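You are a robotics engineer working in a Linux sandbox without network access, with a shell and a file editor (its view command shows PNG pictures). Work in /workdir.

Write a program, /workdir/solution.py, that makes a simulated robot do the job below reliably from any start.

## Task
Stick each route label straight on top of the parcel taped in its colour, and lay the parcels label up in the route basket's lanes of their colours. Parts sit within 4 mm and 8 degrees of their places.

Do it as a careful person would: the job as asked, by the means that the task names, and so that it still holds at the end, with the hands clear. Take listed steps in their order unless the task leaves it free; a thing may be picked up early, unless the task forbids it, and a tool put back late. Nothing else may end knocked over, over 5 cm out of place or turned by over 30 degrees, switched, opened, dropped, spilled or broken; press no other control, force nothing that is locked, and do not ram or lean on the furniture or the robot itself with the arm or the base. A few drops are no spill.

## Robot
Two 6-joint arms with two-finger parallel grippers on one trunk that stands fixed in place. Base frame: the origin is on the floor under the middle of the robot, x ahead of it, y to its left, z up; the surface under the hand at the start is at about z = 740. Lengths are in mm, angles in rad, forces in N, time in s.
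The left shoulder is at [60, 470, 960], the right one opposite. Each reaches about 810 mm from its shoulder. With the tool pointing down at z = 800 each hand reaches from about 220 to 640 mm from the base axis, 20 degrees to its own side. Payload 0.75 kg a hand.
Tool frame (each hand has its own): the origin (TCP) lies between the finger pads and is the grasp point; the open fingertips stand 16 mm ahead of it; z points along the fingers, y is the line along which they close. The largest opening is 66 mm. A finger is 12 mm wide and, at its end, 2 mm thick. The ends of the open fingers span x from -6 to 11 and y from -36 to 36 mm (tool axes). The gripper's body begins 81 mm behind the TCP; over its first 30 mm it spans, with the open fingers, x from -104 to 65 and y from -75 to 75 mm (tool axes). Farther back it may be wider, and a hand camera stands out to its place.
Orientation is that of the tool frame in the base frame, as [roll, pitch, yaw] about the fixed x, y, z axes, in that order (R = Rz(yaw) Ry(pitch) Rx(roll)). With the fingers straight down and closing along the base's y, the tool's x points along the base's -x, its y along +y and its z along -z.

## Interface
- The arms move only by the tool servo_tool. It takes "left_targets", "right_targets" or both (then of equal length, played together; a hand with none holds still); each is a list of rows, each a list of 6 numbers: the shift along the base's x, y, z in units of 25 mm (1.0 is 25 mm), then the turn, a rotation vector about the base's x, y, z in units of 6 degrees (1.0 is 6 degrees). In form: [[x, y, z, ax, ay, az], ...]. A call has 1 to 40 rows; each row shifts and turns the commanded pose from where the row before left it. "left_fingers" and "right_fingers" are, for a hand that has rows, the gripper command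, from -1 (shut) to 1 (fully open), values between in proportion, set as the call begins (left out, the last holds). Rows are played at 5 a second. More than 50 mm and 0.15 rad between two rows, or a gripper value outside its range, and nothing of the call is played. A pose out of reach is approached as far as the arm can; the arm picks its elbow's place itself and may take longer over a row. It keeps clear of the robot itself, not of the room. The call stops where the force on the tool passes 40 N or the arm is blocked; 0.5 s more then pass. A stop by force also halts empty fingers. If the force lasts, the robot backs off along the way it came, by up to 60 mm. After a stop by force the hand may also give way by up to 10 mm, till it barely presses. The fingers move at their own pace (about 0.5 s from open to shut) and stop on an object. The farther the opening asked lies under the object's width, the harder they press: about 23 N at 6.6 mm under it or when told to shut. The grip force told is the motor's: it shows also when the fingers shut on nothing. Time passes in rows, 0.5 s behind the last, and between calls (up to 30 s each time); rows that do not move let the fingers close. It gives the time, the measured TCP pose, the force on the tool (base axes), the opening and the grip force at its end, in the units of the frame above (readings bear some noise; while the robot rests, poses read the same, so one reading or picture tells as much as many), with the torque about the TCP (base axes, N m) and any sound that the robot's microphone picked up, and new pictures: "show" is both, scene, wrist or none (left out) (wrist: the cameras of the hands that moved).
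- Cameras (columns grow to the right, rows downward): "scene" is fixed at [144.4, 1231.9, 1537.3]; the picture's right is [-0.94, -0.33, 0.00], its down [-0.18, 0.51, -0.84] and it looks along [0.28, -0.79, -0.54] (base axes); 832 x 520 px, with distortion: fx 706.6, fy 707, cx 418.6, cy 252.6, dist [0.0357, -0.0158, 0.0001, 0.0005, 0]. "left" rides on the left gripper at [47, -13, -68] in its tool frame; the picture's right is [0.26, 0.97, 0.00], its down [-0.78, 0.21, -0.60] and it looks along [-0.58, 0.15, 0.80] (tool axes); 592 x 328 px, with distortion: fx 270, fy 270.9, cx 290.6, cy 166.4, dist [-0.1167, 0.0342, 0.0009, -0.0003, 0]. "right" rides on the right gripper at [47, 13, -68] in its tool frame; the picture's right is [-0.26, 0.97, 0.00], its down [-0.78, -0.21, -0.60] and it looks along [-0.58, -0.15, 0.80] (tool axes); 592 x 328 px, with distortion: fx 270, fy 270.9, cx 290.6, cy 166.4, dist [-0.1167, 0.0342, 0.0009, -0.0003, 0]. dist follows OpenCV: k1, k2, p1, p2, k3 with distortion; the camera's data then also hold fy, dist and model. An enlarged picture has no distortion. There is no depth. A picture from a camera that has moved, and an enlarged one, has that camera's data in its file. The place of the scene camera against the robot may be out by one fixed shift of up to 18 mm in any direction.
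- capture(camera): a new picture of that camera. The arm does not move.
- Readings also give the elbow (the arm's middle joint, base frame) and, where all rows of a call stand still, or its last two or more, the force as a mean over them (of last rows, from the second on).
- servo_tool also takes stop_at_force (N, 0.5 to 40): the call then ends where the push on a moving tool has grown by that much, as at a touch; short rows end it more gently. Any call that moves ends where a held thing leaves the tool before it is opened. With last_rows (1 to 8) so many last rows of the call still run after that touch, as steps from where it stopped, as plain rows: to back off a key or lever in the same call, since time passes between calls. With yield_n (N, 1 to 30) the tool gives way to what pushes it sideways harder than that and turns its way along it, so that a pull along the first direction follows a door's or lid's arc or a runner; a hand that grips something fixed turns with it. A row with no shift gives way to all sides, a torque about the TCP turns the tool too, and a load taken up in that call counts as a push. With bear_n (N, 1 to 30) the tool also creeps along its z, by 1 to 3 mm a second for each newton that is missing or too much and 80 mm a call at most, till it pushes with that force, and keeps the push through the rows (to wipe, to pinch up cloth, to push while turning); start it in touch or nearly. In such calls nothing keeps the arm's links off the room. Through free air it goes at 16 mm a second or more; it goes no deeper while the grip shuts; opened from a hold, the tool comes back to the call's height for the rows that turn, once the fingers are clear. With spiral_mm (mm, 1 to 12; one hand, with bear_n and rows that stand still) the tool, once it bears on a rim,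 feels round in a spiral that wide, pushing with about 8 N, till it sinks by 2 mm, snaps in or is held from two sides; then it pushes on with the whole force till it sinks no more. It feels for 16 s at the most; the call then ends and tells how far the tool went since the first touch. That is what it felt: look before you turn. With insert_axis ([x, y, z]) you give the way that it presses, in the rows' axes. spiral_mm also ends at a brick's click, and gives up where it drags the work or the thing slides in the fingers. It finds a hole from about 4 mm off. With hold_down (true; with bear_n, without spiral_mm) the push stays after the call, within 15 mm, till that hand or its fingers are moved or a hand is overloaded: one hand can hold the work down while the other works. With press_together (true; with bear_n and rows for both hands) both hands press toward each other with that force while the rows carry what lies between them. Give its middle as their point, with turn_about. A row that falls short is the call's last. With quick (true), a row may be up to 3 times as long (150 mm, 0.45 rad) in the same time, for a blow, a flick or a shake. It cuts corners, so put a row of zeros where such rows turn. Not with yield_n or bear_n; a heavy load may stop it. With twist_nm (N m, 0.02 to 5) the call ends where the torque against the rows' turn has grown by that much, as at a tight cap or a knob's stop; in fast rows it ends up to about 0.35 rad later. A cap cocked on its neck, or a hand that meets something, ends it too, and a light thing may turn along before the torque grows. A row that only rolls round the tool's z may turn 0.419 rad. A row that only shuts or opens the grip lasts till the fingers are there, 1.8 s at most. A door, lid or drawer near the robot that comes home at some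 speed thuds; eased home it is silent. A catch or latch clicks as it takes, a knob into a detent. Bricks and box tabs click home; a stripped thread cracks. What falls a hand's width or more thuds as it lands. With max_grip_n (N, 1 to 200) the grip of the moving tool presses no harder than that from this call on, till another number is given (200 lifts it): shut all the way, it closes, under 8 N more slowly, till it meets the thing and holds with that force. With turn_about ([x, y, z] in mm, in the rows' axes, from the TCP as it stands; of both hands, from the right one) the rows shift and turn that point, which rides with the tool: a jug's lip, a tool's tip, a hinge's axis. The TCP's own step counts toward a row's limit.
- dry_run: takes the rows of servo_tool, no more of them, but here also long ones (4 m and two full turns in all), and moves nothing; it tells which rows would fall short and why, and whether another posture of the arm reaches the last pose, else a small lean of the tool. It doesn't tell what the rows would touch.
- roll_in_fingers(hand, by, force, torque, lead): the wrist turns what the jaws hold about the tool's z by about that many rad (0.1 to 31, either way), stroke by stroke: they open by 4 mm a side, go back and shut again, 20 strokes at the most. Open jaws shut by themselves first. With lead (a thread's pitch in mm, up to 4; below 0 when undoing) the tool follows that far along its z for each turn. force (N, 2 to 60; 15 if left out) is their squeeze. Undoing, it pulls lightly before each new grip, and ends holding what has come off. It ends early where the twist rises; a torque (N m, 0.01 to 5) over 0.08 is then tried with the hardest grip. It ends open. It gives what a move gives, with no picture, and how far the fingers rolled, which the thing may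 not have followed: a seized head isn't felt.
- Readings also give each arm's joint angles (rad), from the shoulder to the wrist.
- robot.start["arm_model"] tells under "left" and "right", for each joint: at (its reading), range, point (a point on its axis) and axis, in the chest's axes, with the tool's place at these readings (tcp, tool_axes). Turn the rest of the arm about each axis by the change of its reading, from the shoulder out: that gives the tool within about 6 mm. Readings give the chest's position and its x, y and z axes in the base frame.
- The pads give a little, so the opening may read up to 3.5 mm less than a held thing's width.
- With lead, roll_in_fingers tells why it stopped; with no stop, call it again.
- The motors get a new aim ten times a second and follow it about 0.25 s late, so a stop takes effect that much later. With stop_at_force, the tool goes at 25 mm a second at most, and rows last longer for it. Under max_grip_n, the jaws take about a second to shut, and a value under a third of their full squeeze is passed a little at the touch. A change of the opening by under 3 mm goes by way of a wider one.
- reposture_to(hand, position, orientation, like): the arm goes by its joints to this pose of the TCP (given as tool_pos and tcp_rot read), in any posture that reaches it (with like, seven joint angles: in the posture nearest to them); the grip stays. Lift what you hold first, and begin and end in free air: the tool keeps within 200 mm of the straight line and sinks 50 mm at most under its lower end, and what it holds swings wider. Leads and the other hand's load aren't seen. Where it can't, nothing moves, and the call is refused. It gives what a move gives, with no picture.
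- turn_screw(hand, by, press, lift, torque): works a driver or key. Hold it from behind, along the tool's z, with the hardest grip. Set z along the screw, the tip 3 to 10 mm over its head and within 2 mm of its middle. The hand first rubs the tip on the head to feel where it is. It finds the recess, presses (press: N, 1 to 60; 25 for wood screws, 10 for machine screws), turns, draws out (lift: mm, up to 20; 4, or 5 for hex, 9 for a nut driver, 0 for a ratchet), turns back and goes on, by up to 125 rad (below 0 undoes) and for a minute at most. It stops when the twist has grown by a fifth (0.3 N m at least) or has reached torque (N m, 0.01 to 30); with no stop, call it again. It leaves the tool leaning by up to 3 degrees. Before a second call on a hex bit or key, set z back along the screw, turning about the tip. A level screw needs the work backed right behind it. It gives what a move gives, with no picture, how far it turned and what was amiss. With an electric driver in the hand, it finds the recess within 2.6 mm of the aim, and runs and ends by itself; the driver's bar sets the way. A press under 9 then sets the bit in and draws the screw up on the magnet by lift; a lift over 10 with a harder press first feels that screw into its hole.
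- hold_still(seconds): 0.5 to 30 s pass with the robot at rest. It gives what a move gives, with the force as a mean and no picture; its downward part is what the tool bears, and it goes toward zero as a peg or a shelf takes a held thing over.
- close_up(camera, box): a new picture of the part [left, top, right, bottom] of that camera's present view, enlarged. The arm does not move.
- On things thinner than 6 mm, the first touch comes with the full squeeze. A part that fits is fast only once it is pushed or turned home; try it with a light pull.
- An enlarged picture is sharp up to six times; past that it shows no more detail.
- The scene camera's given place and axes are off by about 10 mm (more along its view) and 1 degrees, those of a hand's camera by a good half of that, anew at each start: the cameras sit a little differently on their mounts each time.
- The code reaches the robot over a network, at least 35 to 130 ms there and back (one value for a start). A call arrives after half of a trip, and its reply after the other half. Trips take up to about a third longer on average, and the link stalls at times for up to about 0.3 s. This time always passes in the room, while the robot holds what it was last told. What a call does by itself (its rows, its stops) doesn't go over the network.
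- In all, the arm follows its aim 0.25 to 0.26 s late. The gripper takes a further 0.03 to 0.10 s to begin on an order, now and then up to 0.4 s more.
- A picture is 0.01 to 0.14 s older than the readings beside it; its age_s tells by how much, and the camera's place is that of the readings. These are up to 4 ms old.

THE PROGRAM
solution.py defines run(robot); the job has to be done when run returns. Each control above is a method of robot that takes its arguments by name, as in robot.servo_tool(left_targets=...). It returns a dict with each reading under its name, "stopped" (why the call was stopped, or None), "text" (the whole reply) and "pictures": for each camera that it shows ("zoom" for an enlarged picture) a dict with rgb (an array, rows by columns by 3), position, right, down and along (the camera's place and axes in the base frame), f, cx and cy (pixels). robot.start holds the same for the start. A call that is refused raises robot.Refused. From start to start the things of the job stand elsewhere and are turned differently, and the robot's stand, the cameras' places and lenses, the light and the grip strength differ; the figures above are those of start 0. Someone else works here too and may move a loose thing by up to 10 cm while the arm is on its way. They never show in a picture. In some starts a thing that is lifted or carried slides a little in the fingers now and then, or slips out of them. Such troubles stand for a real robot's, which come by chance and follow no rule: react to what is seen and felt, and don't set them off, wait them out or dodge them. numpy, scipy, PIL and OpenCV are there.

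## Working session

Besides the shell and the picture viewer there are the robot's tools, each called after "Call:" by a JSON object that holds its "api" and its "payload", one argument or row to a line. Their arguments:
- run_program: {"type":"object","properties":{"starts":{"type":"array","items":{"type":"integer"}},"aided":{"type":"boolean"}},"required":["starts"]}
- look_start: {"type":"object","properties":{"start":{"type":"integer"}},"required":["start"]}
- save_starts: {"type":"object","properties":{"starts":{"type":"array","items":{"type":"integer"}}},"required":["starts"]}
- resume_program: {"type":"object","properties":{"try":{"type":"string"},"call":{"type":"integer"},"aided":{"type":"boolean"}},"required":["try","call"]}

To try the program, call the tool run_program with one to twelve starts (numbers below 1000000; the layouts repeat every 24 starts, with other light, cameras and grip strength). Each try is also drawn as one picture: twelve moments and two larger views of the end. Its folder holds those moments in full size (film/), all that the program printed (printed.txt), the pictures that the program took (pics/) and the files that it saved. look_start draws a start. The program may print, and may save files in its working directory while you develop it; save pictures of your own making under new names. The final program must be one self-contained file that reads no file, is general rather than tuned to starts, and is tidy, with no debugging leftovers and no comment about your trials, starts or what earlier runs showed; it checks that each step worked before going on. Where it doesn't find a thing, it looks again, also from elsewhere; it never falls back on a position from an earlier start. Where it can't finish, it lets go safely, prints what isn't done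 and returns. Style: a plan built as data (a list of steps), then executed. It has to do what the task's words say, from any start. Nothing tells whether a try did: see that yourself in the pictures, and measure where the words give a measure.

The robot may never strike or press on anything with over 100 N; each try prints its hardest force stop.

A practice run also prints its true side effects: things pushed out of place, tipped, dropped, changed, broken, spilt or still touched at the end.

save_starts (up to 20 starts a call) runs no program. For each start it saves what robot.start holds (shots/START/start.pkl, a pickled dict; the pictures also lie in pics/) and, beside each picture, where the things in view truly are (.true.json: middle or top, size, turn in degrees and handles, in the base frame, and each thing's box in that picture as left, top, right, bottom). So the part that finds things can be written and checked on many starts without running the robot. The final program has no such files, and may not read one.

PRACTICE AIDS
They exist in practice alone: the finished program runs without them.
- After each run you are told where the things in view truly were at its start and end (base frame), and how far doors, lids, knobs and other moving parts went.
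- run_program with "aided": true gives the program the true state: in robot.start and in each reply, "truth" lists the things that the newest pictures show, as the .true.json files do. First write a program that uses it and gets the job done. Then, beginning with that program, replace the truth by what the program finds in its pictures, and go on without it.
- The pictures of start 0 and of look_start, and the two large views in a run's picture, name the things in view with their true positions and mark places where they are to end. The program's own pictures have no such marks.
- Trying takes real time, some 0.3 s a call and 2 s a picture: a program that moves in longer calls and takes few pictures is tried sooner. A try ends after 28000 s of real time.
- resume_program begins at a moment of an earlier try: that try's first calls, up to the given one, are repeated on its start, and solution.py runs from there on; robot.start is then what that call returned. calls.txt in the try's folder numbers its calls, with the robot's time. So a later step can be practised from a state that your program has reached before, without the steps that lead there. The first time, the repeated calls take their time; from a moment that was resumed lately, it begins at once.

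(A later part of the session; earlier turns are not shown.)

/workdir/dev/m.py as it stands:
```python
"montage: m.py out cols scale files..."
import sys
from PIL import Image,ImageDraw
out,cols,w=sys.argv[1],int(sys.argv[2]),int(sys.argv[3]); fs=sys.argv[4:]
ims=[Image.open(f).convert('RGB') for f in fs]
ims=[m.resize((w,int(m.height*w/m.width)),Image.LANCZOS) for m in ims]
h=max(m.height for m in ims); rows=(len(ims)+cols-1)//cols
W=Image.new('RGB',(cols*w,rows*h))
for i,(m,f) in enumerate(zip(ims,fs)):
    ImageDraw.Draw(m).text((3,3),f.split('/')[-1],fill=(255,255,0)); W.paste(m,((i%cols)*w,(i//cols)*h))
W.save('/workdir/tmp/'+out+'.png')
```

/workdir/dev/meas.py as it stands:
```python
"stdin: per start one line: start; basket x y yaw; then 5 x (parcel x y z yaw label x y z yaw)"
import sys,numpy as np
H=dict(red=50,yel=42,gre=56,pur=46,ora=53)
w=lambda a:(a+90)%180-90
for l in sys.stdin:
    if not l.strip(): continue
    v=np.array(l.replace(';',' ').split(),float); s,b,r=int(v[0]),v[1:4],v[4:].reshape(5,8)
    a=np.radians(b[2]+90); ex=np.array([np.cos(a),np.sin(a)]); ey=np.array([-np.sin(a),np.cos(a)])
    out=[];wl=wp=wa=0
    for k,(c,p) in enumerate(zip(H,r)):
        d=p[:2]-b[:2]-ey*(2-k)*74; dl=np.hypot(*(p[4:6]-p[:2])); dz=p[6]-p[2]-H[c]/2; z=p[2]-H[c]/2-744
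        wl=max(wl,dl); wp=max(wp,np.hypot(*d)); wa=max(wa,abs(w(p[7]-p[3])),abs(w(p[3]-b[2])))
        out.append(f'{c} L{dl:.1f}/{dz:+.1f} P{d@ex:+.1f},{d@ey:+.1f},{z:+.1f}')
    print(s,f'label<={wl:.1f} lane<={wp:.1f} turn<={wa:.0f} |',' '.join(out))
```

Call:
{"api": "run_program", "payload": {
  "starts": [91,93,94,101,102,103,106,107,110,112,113,116]
}}

```text
start 91: the program ran to its end; ended at 992 s after 689 calls; force stops 0; side effects: none; picture: runs/044_start91/film.png
truly, at the start (base frame, mm): route basket middle [542.0, 330.0, 787.0], turned -88.0 degrees; red-taped parcel middle [336.0, 165.0, 765.0], turned -80.0 degrees; red route label middle [540.0, -40.0, 815.0], turned -84.0 degrees; yellow-taped parcel middle [317.0, 507.0, 761.0], turned -166.0 degrees; yellow route label middle [558.0, -222.0, 815.0], turned -84.0 degrees; green-taped parcel middle [326.0, -106.0, 768.0], turned 57.0 degrees; green route label middle [534.0, 20.0, 815.0], turned -84.0 degrees; purple-taped parcel middle [353.0, 30.0, 763.0], turned -110.0 degrees; purple route label middle [552.0, -162.0, 815.0], turned -84.0 degrees; orange-taped parcel middle [361.0, 318.0, 766.0], turned -143.0 degrees; orange route label middle [546.0, -101.0, 815.0], turned -84.0 degrees; track roller middle [525.0, -707.0, 762.0], turned 90.0 degrees; track roller middle [525.0, -664.0, 762.0], turned 90.0 degrees; brake roller middle [525.0, -615.0, 762.0], turned 90.0 degrees; track roller middle [525.0, -578.0, 762.0], turned 90.0 degrees; roller rest middle [525.0, -618.0, 746.0], turned -90.0 degrees
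truly, at the end (base frame, mm): route basket middle [542.0, 330.0, 787.0], turned -88.0 degrees; red-taped parcel middle [535.0, 477.0, 769.0], turned -87.0 degrees; red route label middle [534.0, 478.0, 794.0], turned -87.0 degrees; yellow-taped parcel middle [539.0, 403.0, 765.0], turned 92.0 degrees; yellow route label middle [538.0, 403.0, 786.0], turned -88.0 degrees; green-taped parcel middle [543.0, 330.0, 772.0], turned -88.0 degrees; green route label middle [542.0, 331.0, 800.0], turned -87.0 degrees; purple-taped parcel middle [545.0, 256.0, 767.0], turned 92.0 degrees; purple route label middle [544.0, 256.0, 790.0], turned -88.0 degrees; orange-taped parcel middle [548.0, 181.0, 770.0], turned 92.0 degrees; orange route label middle [547.0, 181.0, 797.0], turned -88.0 degrees; leaflet middle [782.0, 222.0, 873.0], turned -87.0 degrees; track roller middle [525.0, -535.0, 762.0], turned 90.0 degrees; label dispenser middle [582.0, -97.0, 777.0], turned -84.0 degrees; track roller middle [525.0, -578.0, 762.0], turned 90.0 degrees; plaster box middle [505.0, 680.0, 751.0], turned 5.0 degrees
truly, parts that move: brown folding box inner wall turns from 90 (shut) to 0 (open) degrees: -0 at the start, -0 to -0 on the way, -0 at the end; brown folding box wall top turns from 90 (shut) to 0 (open) degrees: -0 at the start, -0 to -0 on the way, -0 at the end; brown folding box left front ear turns from 90 (shut) to 0 (open) degrees: -0 at the start, -0 to -0 on the way, -0 at the end; brown folding box left side turns from 90 (shut) to 0 (open) degrees: -0 at the start, -0 to -0 on the way, -0 at the end
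stick ('purple',) L17: the purple has been moved
fetch ('orange',) L120: the orange parcel slipped out
wall 1634 red yel gre pur ora

start 93: the program ran to its end; ended at 930 s after 656 calls; force stops 0; side effects: none; picture: runs/044_start93/film.png
truly, at the start (base frame, mm): route basket middle [520.0, 339.0, 787.0], turned -94.0 degrees; red-taped parcel middle [325.0, 201.0, 765.0], turned -88.0 degrees; red route label middle [496.0, -55.0, 815.0], turned -76.0 degrees; yellow-taped parcel middle [372.0, 532.0, 761.0], turned -8.0 degrees; yellow route label middle [540.0, -232.0, 815.0], turned -76.0 degrees; green-taped parcel middle [354.0, 16.0, 768.0], turned -165.0 degrees; purple-taped parcel middle [345.0, 301.0, 763.0], turned -76.0 degrees; purple route label middle [525.0, -173.0, 815.0], turned -76.0 degrees; orange-taped parcel middle [357.0, 388.0, 766.0], turned -91.0 degrees; orange route label middle [511.0, -114.0, 815.0], turned -76.0 degrees; label dispenser middle [545.0, -105.0, 777.0], turned -76.0 degrees
truly, at the end (base frame, mm): route basket middle [520.0, 339.0, 787.0], turned -94.0 degrees; red-taped parcel middle [531.0, 486.0, 769.0], turned -94.0 degrees; red route label middle [531.0, 486.0, 794.0], turned -94.0 degrees; yellow-taped parcel middle [525.0, 413.0, 765.0], turned -94.0 degrees; yellow route label middle [523.0, 413.0, 786.0], turned -94.0 degrees; green-taped parcel middle [519.0, 339.0, 772.0], turned 86.0 degrees; green route label middle [519.0, 339.0, 800.0], turned -94.0 degrees; purple-taped parcel middle [513.0, 266.0, 767.0], turned -95.0 degrees; purple route label middle [513.0, 266.0, 790.0], turned -95.0 degrees; orange-taped parcel middle [508.0, 193.0, 770.0], turned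 85.0 degrees; orange route label middle [509.0, 193.0, 797.0], turned -95.0 degrees; leaflet middle [737.0, 296.0, 873.0], turned -93.0 degrees; label dispenser middle [546.0, -105.0, 777.0], turned -76.0 degrees; track roller middle [525.0, -535.0, 762.0], turned 90.0 degrees; track roller middle [525.0, -578.0, 762.0], turned 90.0 degrees; brake roller middle [525.0, -615.0, 762.0], turned 90.0 degrees
truly, parts that move: brown folding box left side turns from 90 (shut) to 0 (open) degrees: -0 at the start, -0 to -0 on the way, -0 at the end; brown folding box left front ear turns from 90 (shut) to 0 (open) degrees: -0 at the start, -0 to -0 on the way, -0 at the end; brown folding box inner wall turns from 90 (shut) to 0 (open) degrees: -0 at the start, -0 to -0 on the way, -0 at the end; brown folding box wall top turns from 90 (shut) to 0 (open) degrees: -0 at the start, -0 to -0 on the way, -0 at the end; brown folding box front wall turns from 90 (shut) to 0 (open) degrees: -0 at the start, -0 to -0 on the way, -0 at the end
wall 1506 red yel gre pur ora

start 94: the program ran to its end; ended at 944 s after 717 calls; force stops 0; side effects: none; picture: runs/044_start94/film.png
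truly, at the start (base frame, mm): route basket middle [642.0, 219.0, 787.0], turned -91.0 degrees; red-taped parcel middle [374.0, 74.0, 765.0], turned -60.0 degrees; red route label middle [545.0, -133.0, 815.0], turned -91.0 degrees; yellow-taped parcel middle [478.0, 417.0, 761.0], turned 10.0 degrees; yellow route label middle [543.0, -316.0, 815.0], turned -91.0 degrees; green-taped parcel middle [426.0, -100.0, 768.0], turned -145.0 degrees; green route label middle [546.0, -72.0, 815.0], turned -91.0 degrees; purple-taped parcel middle [406.0, 226.0, 763.0], turned 65.0 degrees; purple route label middle [544.0, -255.0, 815.0], turned -91.0 degrees; orange-taped parcel middle [356.0, 337.0, 766.0], turned -77.0 degrees; orange route label middle [545.0, -194.0, 815.0], turned -91.0 degrees; label dispenser middle [580.0, -194.0, 777.0], turned -91.0 degrees
truly, at the end (base frame, mm): route basket middle [642.0, 219.0, 787.0], turned -91.0 degrees; red-taped parcel middle [645.0, 367.0, 769.0], turned -91.0 degrees; red route label middle [644.0, 367.0, 794.0], turned -91.0 degrees; yellow-taped parcel middle [644.0, 293.0, 765.0], turned -91.0 degrees; yellow route label middle [642.0, 293.0, 786.0], turned -91.0 degrees; green-taped parcel middle [643.0, 219.0, 772.0], turned -91.0 degrees; green route label middle [641.0, 218.0, 800.0], turned -91.0 degrees; purple-taped parcel middle [641.0, 146.0, 767.0], turned -91.0 degrees; purple route label middle [639.0, 145.0, 790.0], turned -91.0 degrees; orange-taped parcel middle [638.0, 72.0, 770.0], turned -91.0 degrees; orange route label middle [637.0, 71.0, 797.0], turned -91.0 degrees; leaflet middle [848.0, 173.0, 873.0], turned -87.0 degrees; label dispenser middle [580.0, -194.0, 777.0], turned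 -91.0 degrees; track roller middle [575.0, -584.0, 762.0], turned 90.0 degrees
truly, parts that move: brown folding box inner wall turns from 90 (shut) to 0 (open) degrees: -0 at the start, -0 to -0 on the way, -0 at the end; brown folding box wall top turns from 90 (shut) to 0 (open) degrees: -0 at the start, -0 to -0 on the way, -0 at the end
file ('orange',) L132: the left hand was held up on its way
wall 1625 red yel gre pur ora

start 101: the program ran to its end; ended at 1002 s after 719 calls; force stops 0; side effects: none; picture: runs/044_start101/film.png
truly, at the start (base frame, mm): route basket middle [611.0, 295.0, 787.0], turned -93.0 degrees; red-taped parcel middle [413.0, 140.0, 765.0], turned -81.0 degrees; red route label middle [444.0, -126.0, 815.0], turned -69.0 degrees; yellow-taped parcel middle [355.0, 507.0, 761.0], turned 163.0 degrees; yellow route label middle [511.0, -296.0, 815.0], turned -69.0 degrees; green-taped parcel middle [323.0, -21.0, 768.0], turned 13.0 degrees; green route label middle [422.0, -69.0, 815.0], turned -69.0 degrees; purple-taped parcel middle [435.0, 376.0, 763.0], turned 76.0 degrees; purple route label middle [489.0, -240.0, 815.0], turned -69.0 degrees; orange-taped parcel middle [377.0, 236.0, 766.0], turned -97.0 degrees; orange route label middle [466.0, -183.0, 815.0], turned -69.0 degrees; label dispenser middle [499.0, -170.0, 777.0], turned -69.0 degrees
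truly, at the end (base frame, mm): route basket middle [611.0, 295.0, 787.0], turned -93.0 degrees; red-taped parcel middle [618.0, 441.0, 769.0], turned -92.0 degrees; red route label middle [617.0, 442.0, 794.0], turned -92.0 degrees; yellow-taped parcel middle [616.0, 368.0, 765.0], turned 88.0 degrees; yellow route label middle [616.0, 368.0, 786.0], turned -92.0 degrees; green-taped parcel middle [613.0, 294.0, 772.0], turned -93.0 degrees; green route label middle [611.0, 295.0, 800.0], turned -92.0 degrees; purple-taped parcel middle [608.0, 220.0, 767.0], turned -92.0 degrees; purple route label middle [607.0, 220.0, 790.0], turned -92.0 degrees; orange-taped parcel middle [604.0, 146.0, 770.0], turned 88.0 degrees; orange route label middle [604.0, 145.0, 797.0], turned -92.0 degrees; leaflet middle [824.0, 152.0, 873.0], turned -91.0 degrees; label dispenser middle [500.0, -170.0, 777.0], turned -69.0 degrees; track roller middle [575.0, -585.0, 762.0], turned 90.0 degrees
truly, parts that move: brown folding box left front ear turns from 90 (shut) to 0 (open) degrees: -0 at the start, -0 to -0 on the way, -0 at the end; brown folding box left side turns from 90 (shut) to 0 (open) degrees: -0 at the start, -0 to -0 on the way, -0 at the end; brown folding box inner wall turns from 90 (shut) to 0 (open) degrees: -0 at the start, -0 to -0 on the way, -0 at the end; brown folding box wall top turns from 90 (shut) to 0 (open) degrees: -0 at the start, -0 to -0 on the way, -0 at the end
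file ('green',) L32: the green has been moved
file ('yellow',) L72: the yellow parcel slipped out
wall 1654 red yel gre pur ora

start 102: the program ran to its end; ended at 1164 s after 811 calls; force stops 0; side effects: none; picture: runs/044_start102/film.png
truly, at the start (base frame, mm): route basket middle [506.0, 315.0, 787.0], turned -94.0 degrees; red-taped parcel middle [340.0, 108.0, 765.0], turned -167.0 degrees; red route label middle [540.0, -55.0, 815.0], turned -107.0 degrees; yellow-taped parcel middle [332.0, 514.0, 761.0], turned -164.0 degrees; yellow route label middle [486.0, -230.0, 815.0], turned -107.0 degrees; green-taped parcel middle [386.0, -28.0, 768.0], turned -32.0 degrees; green route label middle [558.0, 3.0, 815.0], turned -107.0 degrees; purple-taped parcel middle [317.0, 234.0, 763.0], turned -120.0 degrees; purple route label middle [504.0, -172.0, 815.0], turned -107.0 degrees; orange-taped parcel middle [324.0, 378.0, 766.0], turned 71.0 degrees; orange route label middle [522.0, -114.0, 815.0], turned -107.0 degrees; track roller middle [525.0, -707.0, 762.0], turned 90.0 degrees; track roller middle [525.0, -664.0, 762.0], turned 90.0 degrees; brake roller middle [525.0, -615.0, 762.0], turned 90.0 degrees; track roller middle [525.0, -578.0, 762.0], turned 90.0 degrees; roller rest middle [525.0, -618.0, 746.0], turned -90.0 degrees
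truly, at the end (base frame, mm): route basket middle [506.0, 315.0, 787.0], turned -94.0 degrees; red-taped parcel middle [516.0, 462.0, 769.0], turned 86.0 degrees; red route label middle [516.0, 462.0, 794.0], turned -94.0 degrees; yellow-taped parcel middle [511.0, 390.0, 765.0], turned 87.0 degrees; yellow route label middle [510.0, 390.0, 786.0], turned -93.0 degrees; green-taped parcel middle [507.0, 316.0, 772.0], turned -94.0 degrees; green route label middle [506.0, 315.0, 800.0], turned -94.0 degrees; purple-taped parcel middle [500.0, 241.0, 767.0], turned 86.0 degrees; purple route label middle [499.0, 241.0, 790.0], turned -93.0 degrees; orange-taped parcel middle [497.0, 167.0, 770.0], turned -93.0 degrees; orange route label middle [496.0, 167.0, 797.0], turned -93.0 degrees; leaflet middle [781.0, 264.0, 873.0], turned -89.0 degrees; label dispenser middle [557.0, -124.0, 777.0], turned -107.0 degrees; track roller middle [525.0, -535.0, 762.0], turned 90.0 degrees; track roller middle [525.0, -578.0, 762.0], turned 90.0 degrees; brake roller middle [525.0, -615.0, 762.0], turned 90.0 degrees
truly, parts that move: brown folding box left front ear turns from 90 (shut) to 0 (open) degrees: -0 at the start, -0 to -0 on the way, -0 at the end; brown folding box left side turns from 90 (shut) to 0 (open) degrees: -0 at the start, -0 to -0 on the way, -0 at the end; brown folding box inner wall turns from 90 (shut) to 0 (open) degrees: -0 at the start, -0 to -0 on the way, -0 at the end; brown folding box wall top turns from 90 (shut) to 0 (open) degrees: -0 at the start, -0 to -0 on the way, -0 at the end
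stick ('green',) L22: the green parcel is no longer under its label
smooth ('red',) L69: the red parcel is no longer under its label
smooth ('red',) L71: the red parcel is no longer under its label
smooth ('red',) L73: the red parcel is no longer under its label
smooth ('red',) L75: the red parcel is no longer under its label
wall 1830 red yel gre pur ora

start 103: the program ran to its end; ended at 908 s after 683 calls; force stops 0; side effects: none; picture: runs/044_start103/film.png
truly, at the start (base frame, mm): route basket middle [559.0, 351.0, 787.0], turned -87.0 degrees; red-taped parcel middle [373.0, 199.0, 765.0], turned -81.0 degrees; red route label middle [507.0, -50.0, 815.0], turned -94.0 degrees; yellow-taped parcel middle [346.0, 433.0, 761.0], turned -93.0 degrees; yellow route label middle [494.0, -232.0, 815.0], turned -94.0 degrees; green-taped parcel middle [374.0, -55.0, 768.0], turned -119.0 degrees; green route label middle [511.0, 11.0, 815.0], turned -94.0 degrees; purple-taped parcel middle [391.0, 315.0, 763.0], turned -73.0 degrees; purple route label middle [499.0, -171.0, 815.0], turned -94.0 degrees; orange-taped parcel middle [349.0, 85.0, 766.0], turned 91.0 degrees; orange route label middle [503.0, -110.0, 815.0], turned -94.0 degrees; label dispenser middle [538.0, -113.0, 777.0], turned -94.0 degrees
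truly, at the end (base frame, mm): route basket middle [559.0, 351.0, 787.0], turned -87.0 degrees; red-taped parcel middle [552.0, 498.0, 769.0], turned -87.0 degrees; red route label middle [551.0, 499.0, 794.0], turned -86.0 degrees; yellow-taped parcel middle [556.0, 426.0, 765.0], turned 93.0 degrees; yellow route label middle [556.0, 426.0, 786.0], turned -87.0 degrees; green-taped parcel middle [561.0, 351.0, 772.0], turned 94.0 degrees; green route label middle [559.0, 351.0, 800.0], turned -86.0 degrees; purple-taped parcel middle [565.0, 277.0, 767.0], turned -87.0 degrees; purple route label middle [564.0, 277.0, 790.0], turned -87.0 degrees; orange-taped parcel middle [567.0, 203.0, 770.0], turned -87.0 degrees; orange route label middle [568.0, 202.0, 797.0], turned -87.0 degrees; leaflet middle [787.0, 258.0, 873.0], turned -93.0 degrees; label dispenser middle [539.0, -113.0, 777.0], turned -94.0 degrees; track roller middle [525.0, -535.0, 762.0], turned 90.0 degrees; plaster box middle [505.0, 680.0, 751.0], turned 5.0 degrees; track roller middle [525.0, -578.0, 762.0], turned 90.0 degrees
truly, parts that move: brown folding box inner wall turns from 90 (shut) to 0 (open) degrees: -0 at the start, -0 to -0 on the way, -0 at the end; brown folding box right front ear turns from 90 (shut) to 0 (open) degrees: -0 at the start, -0 to -0 on the way, -0 at the end
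fetch ('yellow',) L39: the yellow has been moved
wall 1524 red yel gre pur ora

start 106: the program ran to its end; ended at 1133 s after 796 calls; force stops 0; side effects: none; picture: runs/044_start106/film.png
truly, at the start (base frame, mm): route basket middle [550.0, 349.0, 787.0], turned 82.0 degrees; red-taped parcel middle [318.0, -60.0, 765.0], turned -84.0 degrees; red route label middle [558.0, -23.0, 815.0], turned -100.0 degrees; yellow-taped parcel middle [354.0, 481.0, 761.0], turned -56.0 degrees; yellow route label middle [527.0, -203.0, 815.0], turned -100.0 degrees; green-taped parcel middle [335.0, 53.0, 768.0], turned -174.0 degrees; green route label middle [569.0, 37.0, 815.0], turned -100.0 degrees; purple-taped parcel middle [341.0, 185.0, 763.0], turned -10.0 degrees; purple route label middle [537.0, -143.0, 815.0], turned -100.0 degrees; orange-taped parcel middle [315.0, 305.0, 766.0], turned -91.0 degrees; orange route label middle [548.0, -83.0, 815.0], turned -100.0 degrees; track roller middle [525.0, -657.0, 762.0], turned 90.0 degrees; track roller middle [525.0, -614.0, 762.0], turned 90.0 degrees; brake roller middle [525.0, -565.0, 762.0], turned 90.0 degrees; roller rest middle [525.0, -568.0, 746.0], turned -90.0 degrees; track roller middle [525.0, -528.0, 762.0], turned 90.0 degrees
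truly, at the end (base frame, mm): route basket middle [550.0, 349.0, 787.0], turned 82.0 degrees; red-taped parcel middle [531.0, 201.0, 769.0], turned -98.0 degrees; red route label middle [531.0, 201.0, 794.0], turned 82.0 degrees; yellow-taped parcel middle [539.0, 275.0, 765.0], turned 82.0 degrees; yellow route label middle [540.0, 274.0, 786.0], turned 83.0 degrees; green-taped parcel middle [551.0, 349.0, 772.0], turned -98.0 degrees; green route label middle [552.0, 346.0, 800.0], turned 82.0 degrees; purple-taped parcel middle [561.0, 423.0, 767.0], turned 82.0 degrees; purple route label middle [562.0, 422.0, 790.0], turned 83.0 degrees; orange-taped parcel middle [571.0, 495.0, 770.0], turned -98.0 degrees; orange route label middle [572.0, 495.0, 797.0], turned 82.0 degrees; leaflet middle [801.0, 180.0, 873.0], turned -87.0 degrees; track roller middle [525.0, -485.0, 762.0], turned 90.0 degrees; track roller middle [525.0, -528.0, 762.0], turned 90.0 degrees; label dispenser middle [584.0, -89.0, 777.0], turned -100.0 degrees; brake roller middle [525.0, -565.0, 762.0], turned 90.0 degrees
truly, parts that move: brown folding box left front ear turns from 90 (shut) to 0 (open) degrees: -0 at the start, -0 to -0 on the way, -0 at the end; brown folding box inner wall turns from 90 (shut) to 0 (open) degrees: -0 at the start, -0 to -0 on the way, -0 at the end; brown folding box wall top turns from 90 (shut) to 0 (open) degrees: -0 at the start, -0 to -0 on the way, -0 at the end
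stick ('orange',) L120: the orange has been moved
file ('orange',) L146: the orange parcel slipped out
wall 1820 red yel gre pur ora

start 107: the program ran to its end; ended at 976 s after 721 calls; force stops 0; side effects: none; picture: runs/044_start107/film.png
truly, at the start (base frame, mm): route basket middle [573.0, 210.0, 787.0], turned 92.0 degrees; red-taped parcel middle [387.0, -98.0, 765.0], turned 92.0 degrees; red route label middle [567.0, -123.0, 815.0], turned -73.0 degrees; yellow-taped parcel middle [362.0, 463.0, 761.0], turned -41.0 degrees; yellow route label middle [620.0, -298.0, 815.0], turned -73.0 degrees; green-taped parcel middle [393.0, 28.0, 768.0], turned 84.0 degrees; green route label middle [550.0, -65.0, 815.0], turned -73.0 degrees; purple-taped parcel middle [404.0, 190.0, 763.0], turned -90.0 degrees; purple route label middle [602.0, -240.0, 815.0], turned -73.0 degrees; orange-taped parcel middle [356.0, 284.0, 766.0], turned -74.0 degrees; orange route label middle [585.0, -181.0, 815.0], turned -73.0 degrees; label dispenser middle [618.0, -171.0, 777.0], turned -73.0 degrees
truly, at the end (base frame, mm): route basket middle [573.0, 210.0, 787.0], turned 92.0 degrees; red-taped parcel middle [578.0, 62.0, 769.0], turned -88.0 degrees; red route label middle [578.0, 61.0, 794.0], turned 92.0 degrees; yellow-taped parcel middle [576.0, 136.0, 765.0], turned 92.0 degrees; yellow route label middle [576.0, 134.0, 786.0], turned 91.0 degrees; green-taped parcel middle [573.0, 210.0, 772.0], turned 92.0 degrees; green route label middle [573.0, 210.0, 800.0], turned 91.0 degrees; purple-taped parcel middle [571.0, 283.0, 767.0], turned 92.0 degrees; purple route label middle [571.0, 280.0, 790.0], turned 92.0 degrees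; orange-taped parcel middle [571.0, 358.0, 770.0], turned 92.0 degrees; orange route label middle [571.0, 359.0, 797.0], turned 92.0 degrees; label dispenser middle [621.0, -170.0, 777.0], turned -73.0 degrees; leaflet middle [851.0, 85.0, 873.0], turned -86.0 degrees; track roller middle [575.0, -585.0, 762.0], turned 90.0 degrees
truly, parts that move: brown folding box inner wall turns from 90 (shut) to 0 (open) degrees: -0 at the start, -0 to -0 on the way, -0 at the end; brown folding box wall top turns from 90 (shut) to 0 (open) degrees: -0 at the start, -0 to -0 on the way, -0 at the end; brown folding box left front ear turns from 90 (shut) to 0 (open) degrees: -0 at the start, -0 to -0 on the way, -0 at the end
wall 1683 red yel gre pur ora

start 110: the program ran to its end; ended at 1000 s after 718 calls; force stops 0; side effects: none; picture: runs/044_start110/film.png
truly, at the start (base frame, mm): route basket middle [613.0, 279.0, 787.0], turned -106.0 degrees; red-taped parcel middle [356.0, -99.0, 765.0], turned 153.0 degrees; red route label middle [544.0, -95.0, 815.0], turned -110.0 degrees; yellow-taped parcel middle [343.0, 132.0, 761.0], turned -75.0 degrees; yellow route label middle [482.0, -267.0, 815.0], turned -110.0 degrees; green-taped parcel middle [359.0, 27.0, 768.0], turned -109.0 degrees; green route label middle [565.0, -38.0, 815.0], turned -110.0 degrees; purple-taped parcel middle [384.0, 239.0, 763.0], turned -113.0 degrees; purple route label middle [502.0, -210.0, 815.0], turned -110.0 degrees; orange-taped parcel middle [390.0, 387.0, 766.0], turned -64.0 degrees; orange route label middle [523.0, -153.0, 815.0], turned -110.0 degrees; label dispenser middle [556.0, -164.0, 777.0], turned -110.0 degrees
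truly, at the end (base frame, mm): route basket middle [614.0, 279.0, 787.0], turned -106.0 degrees; red-taped parcel middle [654.0, 422.0, 769.0], turned 74.0 degrees; red route label middle [654.0, 422.0, 794.0], turned -106.0 degrees; yellow-taped parcel middle [635.0, 349.0, 765.0], turned -106.0 degrees; yellow route label middle [635.0, 350.0, 786.0], turned -105.0 degrees; green-taped parcel middle [614.0, 278.0, 772.0], turned 74.0 degrees; green route label middle [612.0, 279.0, 800.0], turned -107.0 degrees; purple-taped parcel middle [594.0, 208.0, 767.0], turned 75.0 degrees; purple route label middle [593.0, 207.0, 790.0], turned -106.0 degrees; orange-taped parcel middle [574.0, 136.0, 770.0], turned -106.0 degrees; orange route label middle [573.0, 135.0, 797.0], turned -106.0 degrees; plaster box middle [555.0, 630.0, 751.0], turned 5.0 degrees; label dispenser middle [557.0, -165.0, 777.0], turned -110.0 degrees; leaflet middle [861.0, 155.0, 873.0], turned -90.0 degrees; track roller middle [575.0, -585.0, 762.0], turned 90.0 degrees
truly, parts that move: brown folding box inner wall turns from 90 (shut) to 0 (open) degrees: -0 at the start, -0 to -0 on the way, -0 at the end; brown folding box wall top turns from 90 (shut) to 0 (open) degrees: -0 at the start, -0 to -0 on the way, -0 at the end
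fetch ('purple',) L7: the left hand was held up on its way
wall 1668 red yel gre pur ora

start 112: the program ran to its end; ended at 1071 s after 744 calls; force stops 0; side effects: none; picture: runs/044_start112/film.png
truly, at the start (base frame, mm): route basket middle [624.0, 400.0, 787.0], turned 83.0 degrees; red-taped parcel middle [398.0, 101.0, 765.0], turned 10.0 degrees; red route label middle [539.0, -85.0, 815.0], turned -84.0 degrees; yellow-taped parcel middle [435.0, 582.0, 761.0], turned 107.0 degrees; yellow route label middle [559.0, -267.0, 815.0], turned -84.0 degrees; green-taped parcel middle [696.0, 107.0, 768.0], turned 179.0 degrees; green route label middle [533.0, -25.0, 815.0], turned -84.0 degrees; purple-taped parcel middle [344.0, 269.0, 763.0], turned 52.0 degrees; purple route label middle [553.0, -207.0, 815.0], turned -84.0 degrees; orange-taped parcel middle [359.0, 397.0, 766.0], turned 66.0 degrees; orange route label middle [546.0, -146.0, 815.0], turned -84.0 degrees; label dispenser middle [581.0, -142.0, 777.0], turned -84.0 degrees
truly, at the end (base frame, mm): route basket middle [624.0, 400.0, 787.0], turned 83.0 degrees; red-taped parcel middle [605.0, 253.0, 769.0], turned 82.0 degrees; red route label middle [606.0, 252.0, 794.0], turned 82.0 degrees; yellow-taped parcel middle [615.0, 327.0, 765.0], turned -97.0 degrees; yellow route label middle [615.0, 327.0, 786.0], turned 82.0 degrees; green-taped parcel middle [624.0, 401.0, 772.0], turned 82.0 degrees; green route label middle [624.0, 402.0, 800.0], turned 83.0 degrees; purple-taped parcel middle [634.0, 473.0, 767.0], turned 83.0 degrees; purple route label middle [635.0, 475.0, 790.0], turned 83.0 degrees; orange-taped parcel middle [645.0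, 547.0, 770.0], turned 82.0 degrees; orange route label middle [645.0, 549.0, 797.0], turned 83.0 degrees; leaflet middle [855.0, 212.0, 873.0], turned -93.0 degrees; plaster box middle [555.0, 680.0, 751.0], turned 5.0 degrees; label dispenser middle [581.0, -142.0, 777.0], turned -84.0 degrees; track roller middle [575.0, -535.0, 762.0], turned 90.0 degrees; hand cream box middle [405.0, 680.0, 753.0], turned -5.0 degrees
truly, parts that move: brown folding box inner wall turns from 90 (shut) to 0 (open) degrees: -0 at the start, -0 to -0 on the way, -0 at the end; brown folding box wall top turns from 90 (shut) to 0 (open) degrees: -0 at the start, -0 to -0 on the way, -0 at the end; brown folding box left front ear turns from 90 (shut) to 0 (open) degrees: -0 at the start, -0 to -0 on the way, -0 at the end; brown folding box front wall turns from 90 (shut) to 0 (open) degrees: -0 at the start, -0 to -0 on the way, -0 at the end; brown folding box right front ear turns from 90 (shut) to 0 (open) degrees: -0 at the start, -0 to -0 on the way, -0 at the end
file ('red',) L24: the red parcel slipped out
fetch ('purple',) L71: the purple parcel slipped out
wall 1677 red yel gre pur ora

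start 113: the program ran to its end; ended at 1063 s after 743 calls; force stops 0; side effects: none; picture: runs/044_start113/film.png
truly, at the start (base frame, mm): route basket middle [562.0, 254.0, 787.0], turned 75.0 degrees; red-taped parcel middle [381.0, -58.0, 765.0], turned 169.0 degrees; red route label middle [553.0, -115.0, 815.0], turned -81.0 degrees; yellow-taped parcel middle [300.0, 491.0, 761.0], turned 20.0 degrees; yellow route label middle [581.0, -296.0, 815.0], turned -81.0 degrees; green-taped parcel middle [472.0, -94.0, 768.0], turned 171.0 degrees; green route label middle [544.0, -55.0, 815.0], turned -81.0 degrees; purple-taped parcel middle [338.0, 212.0, 763.0], turned -62.0 degrees; purple route label middle [572.0, -236.0, 815.0], turned -81.0 degrees; orange-taped parcel middle [339.0, 345.0, 766.0], turned -91.0 degrees; orange route label middle [563.0, -176.0, 815.0], turned -81.0 degrees; label dispenser middle [597.0, -170.0, 777.0], turned -81.0 degrees
truly, at the end (base frame, mm): route basket middle [562.0, 254.0, 787.0], turned 75.0 degrees; red-taped parcel middle [522.0, 110.0, 769.0], turned -105.0 degrees; red route label middle [523.0, 110.0, 794.0], turned 75.0 degrees; yellow-taped parcel middle [543.0, 182.0, 765.0], turned 75.0 degrees; yellow route label middle [543.0, 181.0, 786.0], turned 75.0 degrees; green-taped parcel middle [562.0, 254.0, 772.0], turned -105.0 degrees; green route label middle [562.0, 255.0, 800.0], turned 75.0 degrees; purple-taped parcel middle [582.0, 325.0, 767.0], turned 75.0 degrees; purple route label middle [584.0, 324.0, 790.0], turned 75.0 degrees; orange-taped parcel middle [602.0, 397.0, 770.0], turned -105.0 degrees; orange route label middle [602.0, 395.0, 797.0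], turned 74.0 degrees; leaflet middle [819.0, 150.0, 873.0], turned -90.0 degrees; label dispenser middle [600.0, -170.0, 777.0], turned -81.0 degrees; track roller middle [525.0, -585.0, 762.0], turned 90.0 degrees; plaster box middle [505.0, 630.0, 751.0], turned 5.0 degrees; track roller middle [525.0, -628.0, 762.0], turned 90.0 degrees
truly, parts that move: brown folding box left front ear turns from 90 (shut) to 0 (open) degrees: -0 at the start, -0 to -0 on the way, -0 at the end; brown folding box left side turns from 90 (shut) to 0 (open) degrees: -0 at the start, -0 to -0 on the way, -0 at the end; brown folding box inner wall turns from 90 (shut) to 0 (open) degrees: -0 at the start, -0 to -0 on the way, -0 at the end; brown folding box wall top turns from 90 (shut) to 0 (open) degrees: -0 at the start, -0 to -0 on the way, -0 at the end
wall 1690 red yel gre pur ora

start 116: the program ran to its end; ended at 961 s after 675 calls; force stops 0; side effects: none; picture: runs/044_start116/film.png
truly, at the start (base frame, mm): route basket middle [557.0, 293.0, 787.0], turned -95.0 degrees; red-taped parcel middle [328.0, 130.0, 765.0], turned -79.0 degrees; red route label middle [398.0, -52.0, 815.0], turned -84.0 degrees; yellow-taped parcel middle [360.0, 487.0, 761.0], turned 156.0 degrees; yellow route label middle [415.0, -234.0, 815.0], turned -84.0 degrees; green-taped parcel middle [314.0, 17.0, 768.0], turned 178.0 degrees; green route label middle [392.0, 9.0, 815.0], turned -84.0 degrees; purple-taped parcel middle [349.0, 226.0, 763.0], turned -104.0 degrees; purple route label middle [409.0, -173.0, 815.0], turned -84.0 degrees; orange-taped parcel middle [345.0, 359.0, 766.0], turned -100.0 degrees; orange route label middle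 [403.0, -112.0, 815.0], turned -84.0 degrees; label dispenser middle [438.0, -109.0, 777.0], turned -84.0 degrees
truly, at the end (base frame, mm): route basket middle [557.0, 293.0, 787.0], turned -95.0 degrees; red-taped parcel middle [572.0, 440.0, 769.0], turned -96.0 degrees; red route label middle [570.0, 441.0, 794.0], turned -96.0 degrees; yellow-taped parcel middle [565.0, 367.0, 765.0], turned 85.0 degrees; yellow route label middle [564.0, 366.0, 786.0], turned -96.0 degrees; green-taped parcel middle [554.0, 294.0, 772.0], turned 85.0 degrees; green route label middle [554.0, 293.0, 800.0], turned -96.0 degrees; purple-taped parcel middle [549.0, 219.0, 767.0], turned 84.0 degrees; purple route label middle [548.0, 218.0, 790.0], turned -96.0 degrees; orange-taped parcel middle [543.0, 146.0, 770.0], turned 85.0 degrees; orange route label middle [542.0, 145.0, 797.0], turned -96.0 degrees; leaflet middle [794.0, 99.0, 873.0], turned -92.0 degrees; label dispenser middle [440.0, -109.0, 777.0], turned -84.0 degrees; roller rest middle [525.0, -618.0, 746.0], turned -90.0 degrees
truly, parts that move: brown folding box left side turns from 90 (shut) to 0 (open) degrees: -0 at the start, -0 to -0 on the way, -0 at the end; brown folding box left front ear turns from 90 (shut) to 0 (open) degrees: -0 at the start, -0 to -0 on the way, -0 at the end; brown folding box inner wall turns from 90 (shut) to 0 (open) degrees: -0 at the start, -0 to -0 on the way, -0 at the end; brown folding box wall top turns from 90 (shut) to 0 (open) degrees: -0 at the start, -0 to -0 on the way, -0 at the end
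file ('purple',) L128: the purple parcel slipped out
wall 1673 red yel gre pur ora
```

```bash
cd /workdir; python3 dev/meas.py <<'E' | cut -c1-200
91; 542 330 -88; 535 477 769 -87 534 478 794 -87; 539 403 765 92 538 403 786 -88; 543 330 772 -88 542 331 800 -87; 545 256 767 92 544 256 790 -88; 548 181 770 92 547 181 797 -88
93; 520 339 -94; 531 486 769 -94 531 486 794 -94; 525 413 765 -94 523 413 786 -94; 519 339 772 86 519 339 800 -94; 513 266 767 -95 513 266 790 -95; 508 193 770 85 509 193 797 -95
94; 642 219 -91; 645 367 769 -91 644 367 794 -91; 644 293 765 -91 642 293 786 -91; 643 219 772 -91 641 218 800 -91; 641 146 767 -91 639 145 790 -91; 638 72 770 -91 637 71 797 -91
101; 611 295 -93; 618 441 769 -92 617 442 794 -92; 616 368 765 88 616 368 786 -92; 613 294 772 -93 611 295 800 -92; 608 220 767 -92 607 220 790 -92; 604 146 770 88 604 145 797 -92
102; 506 315 -94; 516 462 769 86 516 462 794 -94; 511 390 765 87 510 390 786 -93; 507 316 772 -94 506 315 800 -94; 500 241 767 86 499 241 790 -93; 497 167 770 -93 496 167 797 -93
103; 559 351 -87; 552 498 769 -87 551 499 794 -86; 556 426 765 93 556 426 786 -87; 561 351 772 94 559 351 800 -86; 565 277 767 -87 564 277 790 -87; 567 203 770 -87 568 202 797 -87
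106; 550 349 82; 531 201 769 -98 531 201 794 82; 539 275 765 82 540 274 786 83; 551 349 772 -98 552 346 800 82; 561 423 767 82 562 422 790 83; 571 495 770 -98 572 495 797 82
107; 573 210 92; 578 62 769 -88 578 61 794 92; 576 136 765 92 576 134 786 91; 573 210 772 92 573 210 800 91; 571 283 767 92 571 280 790 92; 571 358 770 92 571 359 797 92
110; 614 279 -106; 654 422 769 74 654 422 794 -106; 635 349 765 -106 635 350 786 -105; 614 278 772 74 612 279 800 -107; 594 208 767 75 593 207 790 -106; 574 136 770 -106 573 135 797 -106
112; 624 400 83; 605 253 769 82 606 252 794 82; 615 327 765 -97 615 327 786 82; 624 401 772 82 624 402 800 83; 634 473 767 83 635 475 790 83; 645 547 770 82 645 549 797 83
113; 562 254 75; 522 110 769 -105 523 110 794 75; 543 182 765 75 543 181 786 75; 562 254 772 -105 562 255 800 75; 582 325 767 75 584 324 790 75; 602 397 770 -105 602 395 797 74
116; 557 293 -95; 572 440 769 -96 570 441 794 -96; 565 367 765 85 564 366 786 -96; 554 294 772 85 554 293 800 -96; 549 219 767 84 548 218 790 -96; 543 146 770 85 542 145 797 -96
E
grep -h '^!!' runs/044_start102/log.txt; sed -n '/== stick red/,/== file red/p' runs/044_start102/log.txt | grep -v follow | cut -c1-190 | tail -42;  for s in 94 110; do echo == $s; grep -B6 -A3 HELD runs/044_start$s/log.txt | cut -c1-300; done
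```

```text
91 label<=1.4 lane<=2.0 turn<=1 | red L1.4/+0.0 P-1.9,-0.8,+0.0 yel L1.0/+0.0 P-0.5,-0.9,+0.0 gre L1.4/+0.0 P+1.0,-0.0,+0.0 pur L1.0/+0.0 P+0.4,-0.1,+0.0 ora L1.0/+0.5 P+0.8,-1.1,-0.5
93 label<=2.0 lane<=2.3 turn<=1 | red L0.0/+0.0 P+0.7,-0.6,+0.0 yel L2.0/+0.0 P-0.2,+0.2,+0.0 gre L0.0/+0.0 P-1.0,-0.1,+0.0 pur L0.0/+0.0 P-1.9,+0.7,+0.0 ora L1.0/+0.5 P-1.8,+1.5,-0.5
94 label<=2.2 lane<=1.7 turn<=0 | red L1.0/+0.0 P+0.4,+0.0,+0.0 yel L2.0/+0.0 P+0.7,+0.0,+0.0 gre L2.2/+0.0 P+1.0,+0.0,+0.0 pur L2.2/+0.0 P+0.3,+1.0,+0.0 ora L1.4/+0.5 P-1.4,+1.0,-0.5
101 label<=2.2 lane<=2.2 turn<=1 | red L1.4/+0.0 P-0.7,-1.8,+0.0 yel L0.0/+0.0 P+1.2,-0.8,+0.0 gre L2.2/+0.0 P+2.0,-0.9,+0.0 pur L1.0/+0.0 P+0.9,-1.1,+0.0 ora L1.0/+0.5 P+0.8,-1.2,-0.5
102 label<=1.4 lane<=1.4 turn<=1 | red L0.0/+0.0 P-0.3,-0.7,+0.0 yel L1.0/+0.0 P-0.2,+1.2,+0.0 gre L1.4/+0.0 P+0.9,+1.1,+0.0 pur L1.0/+0.0 P-0.8,-0.2,+0.0 ora L1.0/+0.5 P+1.3,-0.3,-0.5
103 label<=2.0 lane<=2.1 turn<=1 | red L1.4/+0.0 P+0.7,-0.8,+0.0 yel L0.0/+0.0 P+0.9,+1.1,+0.0 gre L2.0/+0.0 P+2.0,-0.1,+0.0 pur L1.0/+0.0 P+2.1,-0.2,+0.0 ora L1.4/+0.5 P+0.2,-0.2,-0.5
106 label<=3.2 lane<=2.2 turn<=1 | red L0.0/+0.0 P-1.8,+1.2,+0.0 yel L1.4/+0.0 P+0.6,+0.8,+0.0 gre L3.2/+0.0 P-1.0,-0.1,+0.0 pur L1.4/+0.0 P-0.6,-0.8,+0.0 ora L1.0/+0.5 P-0.5,+0.5,-0.5
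107 label<=3.0 lane<=3.2 turn<=1 | red L1.0/+0.0 P+0.2,+0.1,+0.0 yel L2.0/+0.0 P-0.4,+0.1,+0.0 gre L0.0/+0.0 P+0.0,+0.0,+0.0 pur L3.0/+0.0 P-0.5,+1.0,+0.0 ora L1.0/+0.5 P-3.2,+0.0,-0.5
110 label<=2.2 lane<=1.3 turn<=1 | red L0.0/+0.0 P-1.0,+0.5,+0.0 yel L1.0/+0.0 P+0.9,-0.9,+0.0 gre L2.2/+0.0 P+0.3,-1.0,+0.0 pur L1.4/+0.0 P+0.3,+0.2,+0.0 ora L1.4/+0.5 P+1.0,-0.5,-0.5
112 label<=2.2 lane<=3.0 turn<=1 | red L1.4/+0.0 P+0.9,+0.2,+0.0 yel L0.0/+0.0 P+0.0,-0.4,+0.0 gre L1.0/+0.0 P+0.1,-1.0,+0.0 pur L2.2/+0.0 P-1.0,+0.3,+0.0 ora L2.0/+0.5 P-2.9,-0.5,-0.5
113 label<=2.2 lane<=2.0 turn<=1 | red L1.0/+0.0 P+1.4,+1.4,+0.0 yel L1.0/+0.0 P-0.3,+0.5,+0.0 gre L1.0/+0.0 P+0.0,+0.0,+0.0 pur L2.2/+0.0 P-0.9,+0.2,+0.0 ora L2.0/+0.5 P-1.6,-0.5,-0.5
116 label<=2.2 lane<=3.2 turn<=1 | red L2.2/+0.0 P+2.1,-0.3,+0.0 yel L1.4/+0.0 P+1.5,+0.4,+0.0 gre L1.0/+0.0 P-3.1,+0.7,+0.0 pur L1.4/+0.0 P-1.5,-0.4,+0.0 ora L1.4/+0.5 P-1.1,+0.3,-0.5
!! stick green Trouble('the green parcel is no longer under its label') 
!! smooth red Trouble('the red parcel is no longer under its label') 
!! smooth red Trouble('the red parcel is no longer under its label') 
!! smooth red Trouble('the red parcel is no longer under its label') 
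!! smooth red Trouble('the red parcel is no longer under its label') 
!! file yellow Trouble('the yellow parcel slipped out') 
 L64 c246   label on parcel [12.2  0.9] 0.0 m53/72 p37/37 true None
 L65 c250   label on parcel [4.6 0.8] 0.2 m50/50 p39/42 true None
      end_miss 30 [1.4 1.2 0. ]
 L66 c252   label on parcel [1.6 0.9] 0.6 m50/50 p40/44 true None
      end_miss 26 [-0.2  1.4  0. ]
 L67 c254   label on parcel [ 0.2 -0. ] 0.5 m50/50 p43/49 true None
      end_miss 23 [-0.7  0.5  0. ]
 L68 c256   label on parcel [ 0.4 -0.7] 1.1 m50/50 p44/54 true None
      end_miss 20 [-0.   0.2  0. ]
== smooth red t 398.8 c 268 wall 870
 L69 c276 left missed [] err [-3.7 -2.9  3.1 -1.9  2.2 -0. ] bas:24/24~1.00 pur:95/95~1.00 red:45/57~0.41 ora:50/51~0.98
true None
!! smooth red Trouble('the red parcel is no longer under its label') 
== recover t 408.5 c 276 wall 880
 L70 c283 scene missed [] err [-23.3   8.5   3.5  -0.4   0.1   0.1] bas:201/306~0.67 dis:238/247~0.92 gre:108/151~0.45 pur:93/106~0.63 red:30/51~0.57
== smooth red t 419.9 c 283 wall 890
 L71 c287 left missed [] err [-3.  -3.   2.5 -1.8  2.3  0. ] bas:26/26~1.00 pur:98/98~1.00 red:45/59~0.36 ora:52/52~1.00
true None
!! smooth red Trouble('the red parcel is no longer under its label') 
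== recover t 427.4 c 287 wall 897
 L72 c294 scene missed [] err [-23.6   8.6   4.   -0.4   0.1   0. ] bas:199/306~0.66 dis:230/239~0.92 gre:111/151~0.52 pur:93/106~0.63 red:22/39~0.54
== smooth red t 437.4 c 294 wall 905
 L73 c298 left missed [] err [-2.6 -3.1  2.7 -1.8  2.4  0.1] bas:29/31~0.94 pur:100/100~1.00 red:45/59~0.36 ora:52/52~1.00
true None
!! smooth red Trouble('the red parcel is no longer under its label') 
== recover t 444.7 c 298 wall 912
 L74 c305 scene missed [] err [-23.6   8.7   4.2  -0.4   0.1   0. ] bas:203/306~0.68 dis:219/230~0.92 gre:113/151~0.52 pur:93/106~0.63 red:13/20~0.62
== smooth red t 454.8 c 305 wall 921
 L75 c309 left missed [] err [-2.5 -3.   2.7 -1.8  2.4  0.1] bas:27/28~0.96 pur:97/97~1.00 red:45/58~0.38 ora:52/52~1.00
true None
!! smooth red Trouble('the red parcel is no longer under its label') 
== recover t 462.1 c 309 wall 927
 L76 c316 scene missed ['red'] err [-23.5   8.7   4.4  -0.5   0.1   0.1] bas:206/306~0.67 dis:219/228~0.92 gre:116/151~0.60 pur:93/106~0.63 red:46/65~0.28
 L77 c320 scene missed [] err [-22.8  10.4   5.5  -0.4   0.3  -0.1] bas:31/33~0.78 dis:236/247~0.93 pur:97/107~0.71 red:81/82~0.99
== smooth red t 482.5 c 320 wall 945
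 L78 c325 left missed [] err [-4.1 -2.3  2.7 -1.8  2.2 -0.1] bas:37/37~1.00 pur:99/99~1.00 red:47/59~0.45 ora:56/56~1.00
   label on parcel [0.7 0. ] 0.1 m52/54 p50/64 true None
 L79 c332 left missed [] err [-3.8 -2.8  2.1 -1.7  2.1 -0.1] bas:27/28~0.96 pur:99/100~0.95 red:129/141~0.81 ora:50/50~1.00
   label on parcel [0.8 0. ] 0.1 m52/54 p129/146 true None
 L80 c340 left missed [] err [-4.2 -2.1  2.2 -1.7  2.1 -0.3] bas:24/28~0.86 pur:100/101~0.95 red:130/141~0.81 ora:53/53~1.00
   label on parcel [0.8 0. ] 0.2 m81/82 p131/146 true None
== file red t 523.1 c 340 wall 985
== 94
 L129 c508 left missed [] err [ 7.7  8.9 -3.6 -1.4  1.8  4.1] 
      settle 1.1 [ 0.9 -0.6 -0.5  0. ] -> [ 0.9 -0.6 -0.5  0. ] 0 F [-5.3, 7.1, 2.4]
 L130 c512 left missed [] err [ 8.6  7.6 -3.6 -1.5  2.   4. ] bas:79/83~0.93 pur:83/100~0.67 ora:150/150~1.00
 L131 c515 left missed [] err [ 8.   8.  -5.2 -2.   2.   3.9] bas:112/121~0.96 pur:74/96~0.61 ora:150/150~1.00
 L132 c519 left missed [] err [ 8.5  8.6 -3.7 -1.4  1.4  4.3] bas:54/62~0.97 pur:56/68~0.71 ora:122/122~1.00
      settle 1.2 [ 0.4  2.7 35.6  0.7] -> [-0.1 -0.  35.9  0.1] 1 F [1.1, -1.0, 3.7]
      HELD [ -3.1   4.2 -14.4   0.2   1.8   0.6] [0.806, 1.011, 0.0, 0.984, -0.92, 0.682, -1.833] time: 704.4
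left_tool_pos: [595.8, 56.8, 812.5]
left_tcp_rot: [-3.107, -0.839, -0.113]
left_wrist_force: [-6.6, 6.6, 8.4]
== 110
== fetch purple t 24.1 c 11 wall 271
 L4 c12 scene missed [] err [ 3.3 -2.8  2.8  0.5  0.7  0. ] bas:281/282~0.98 gre:74/87~0.68 ora:94/94~1.00 dis:309/328~0.90 red:119/122~0.85
 L5 c15 left missed [] err [ 0.   0.   2.8 -1.9 -1.  -0.3] bas:183/202~0.80 yel:37/44~0.84 pur:99/99~1.00 ora:81/119~0.63
 L6 c18 left missed [] err [ 0.9  0.   1.8 -1.8 -1.1 -0.2] bas:44/56~0.79 yel:16/16~1.00 pur:89/89~1.00 ora:30/30~1.00
      settle 2.2 [-0.5  0.5 32.1  0.3] -> [-0.5  0.5 32.1  0.3] 0 F [-5.3, 3.2, 0.9]
 L7 c26 left missed [] err [-3.1 -1.8  2.2 -1.9 -0.5 -0.3] bas:20/20~1.00 yel:27/30~0.87 gre:35/44~0.68 ora:29/36~0.81
      HELD [ -2.6   1.7 -21.8   1.3   0.8   0.4] [0.806, 0.738, 0.0, 1.243, -0.037, 1.171, 2.395] time: 79.8
left_tool_pos: [424.5, 99.8, 823.1]
left_tcp_rot: [-3.124, 0.03, -1.567]
left_wrist_force: [-7.6, 11.3, 26.7]
```

```bash
cd /workdir; python3 dev/m.py a 3 560 runs/044_start102/L06[89]_*.jpg runs/044_start102/L07[0135]_*.jpg runs/044_start102/L07[789]_*.jpg
```

```text
(no output)
```

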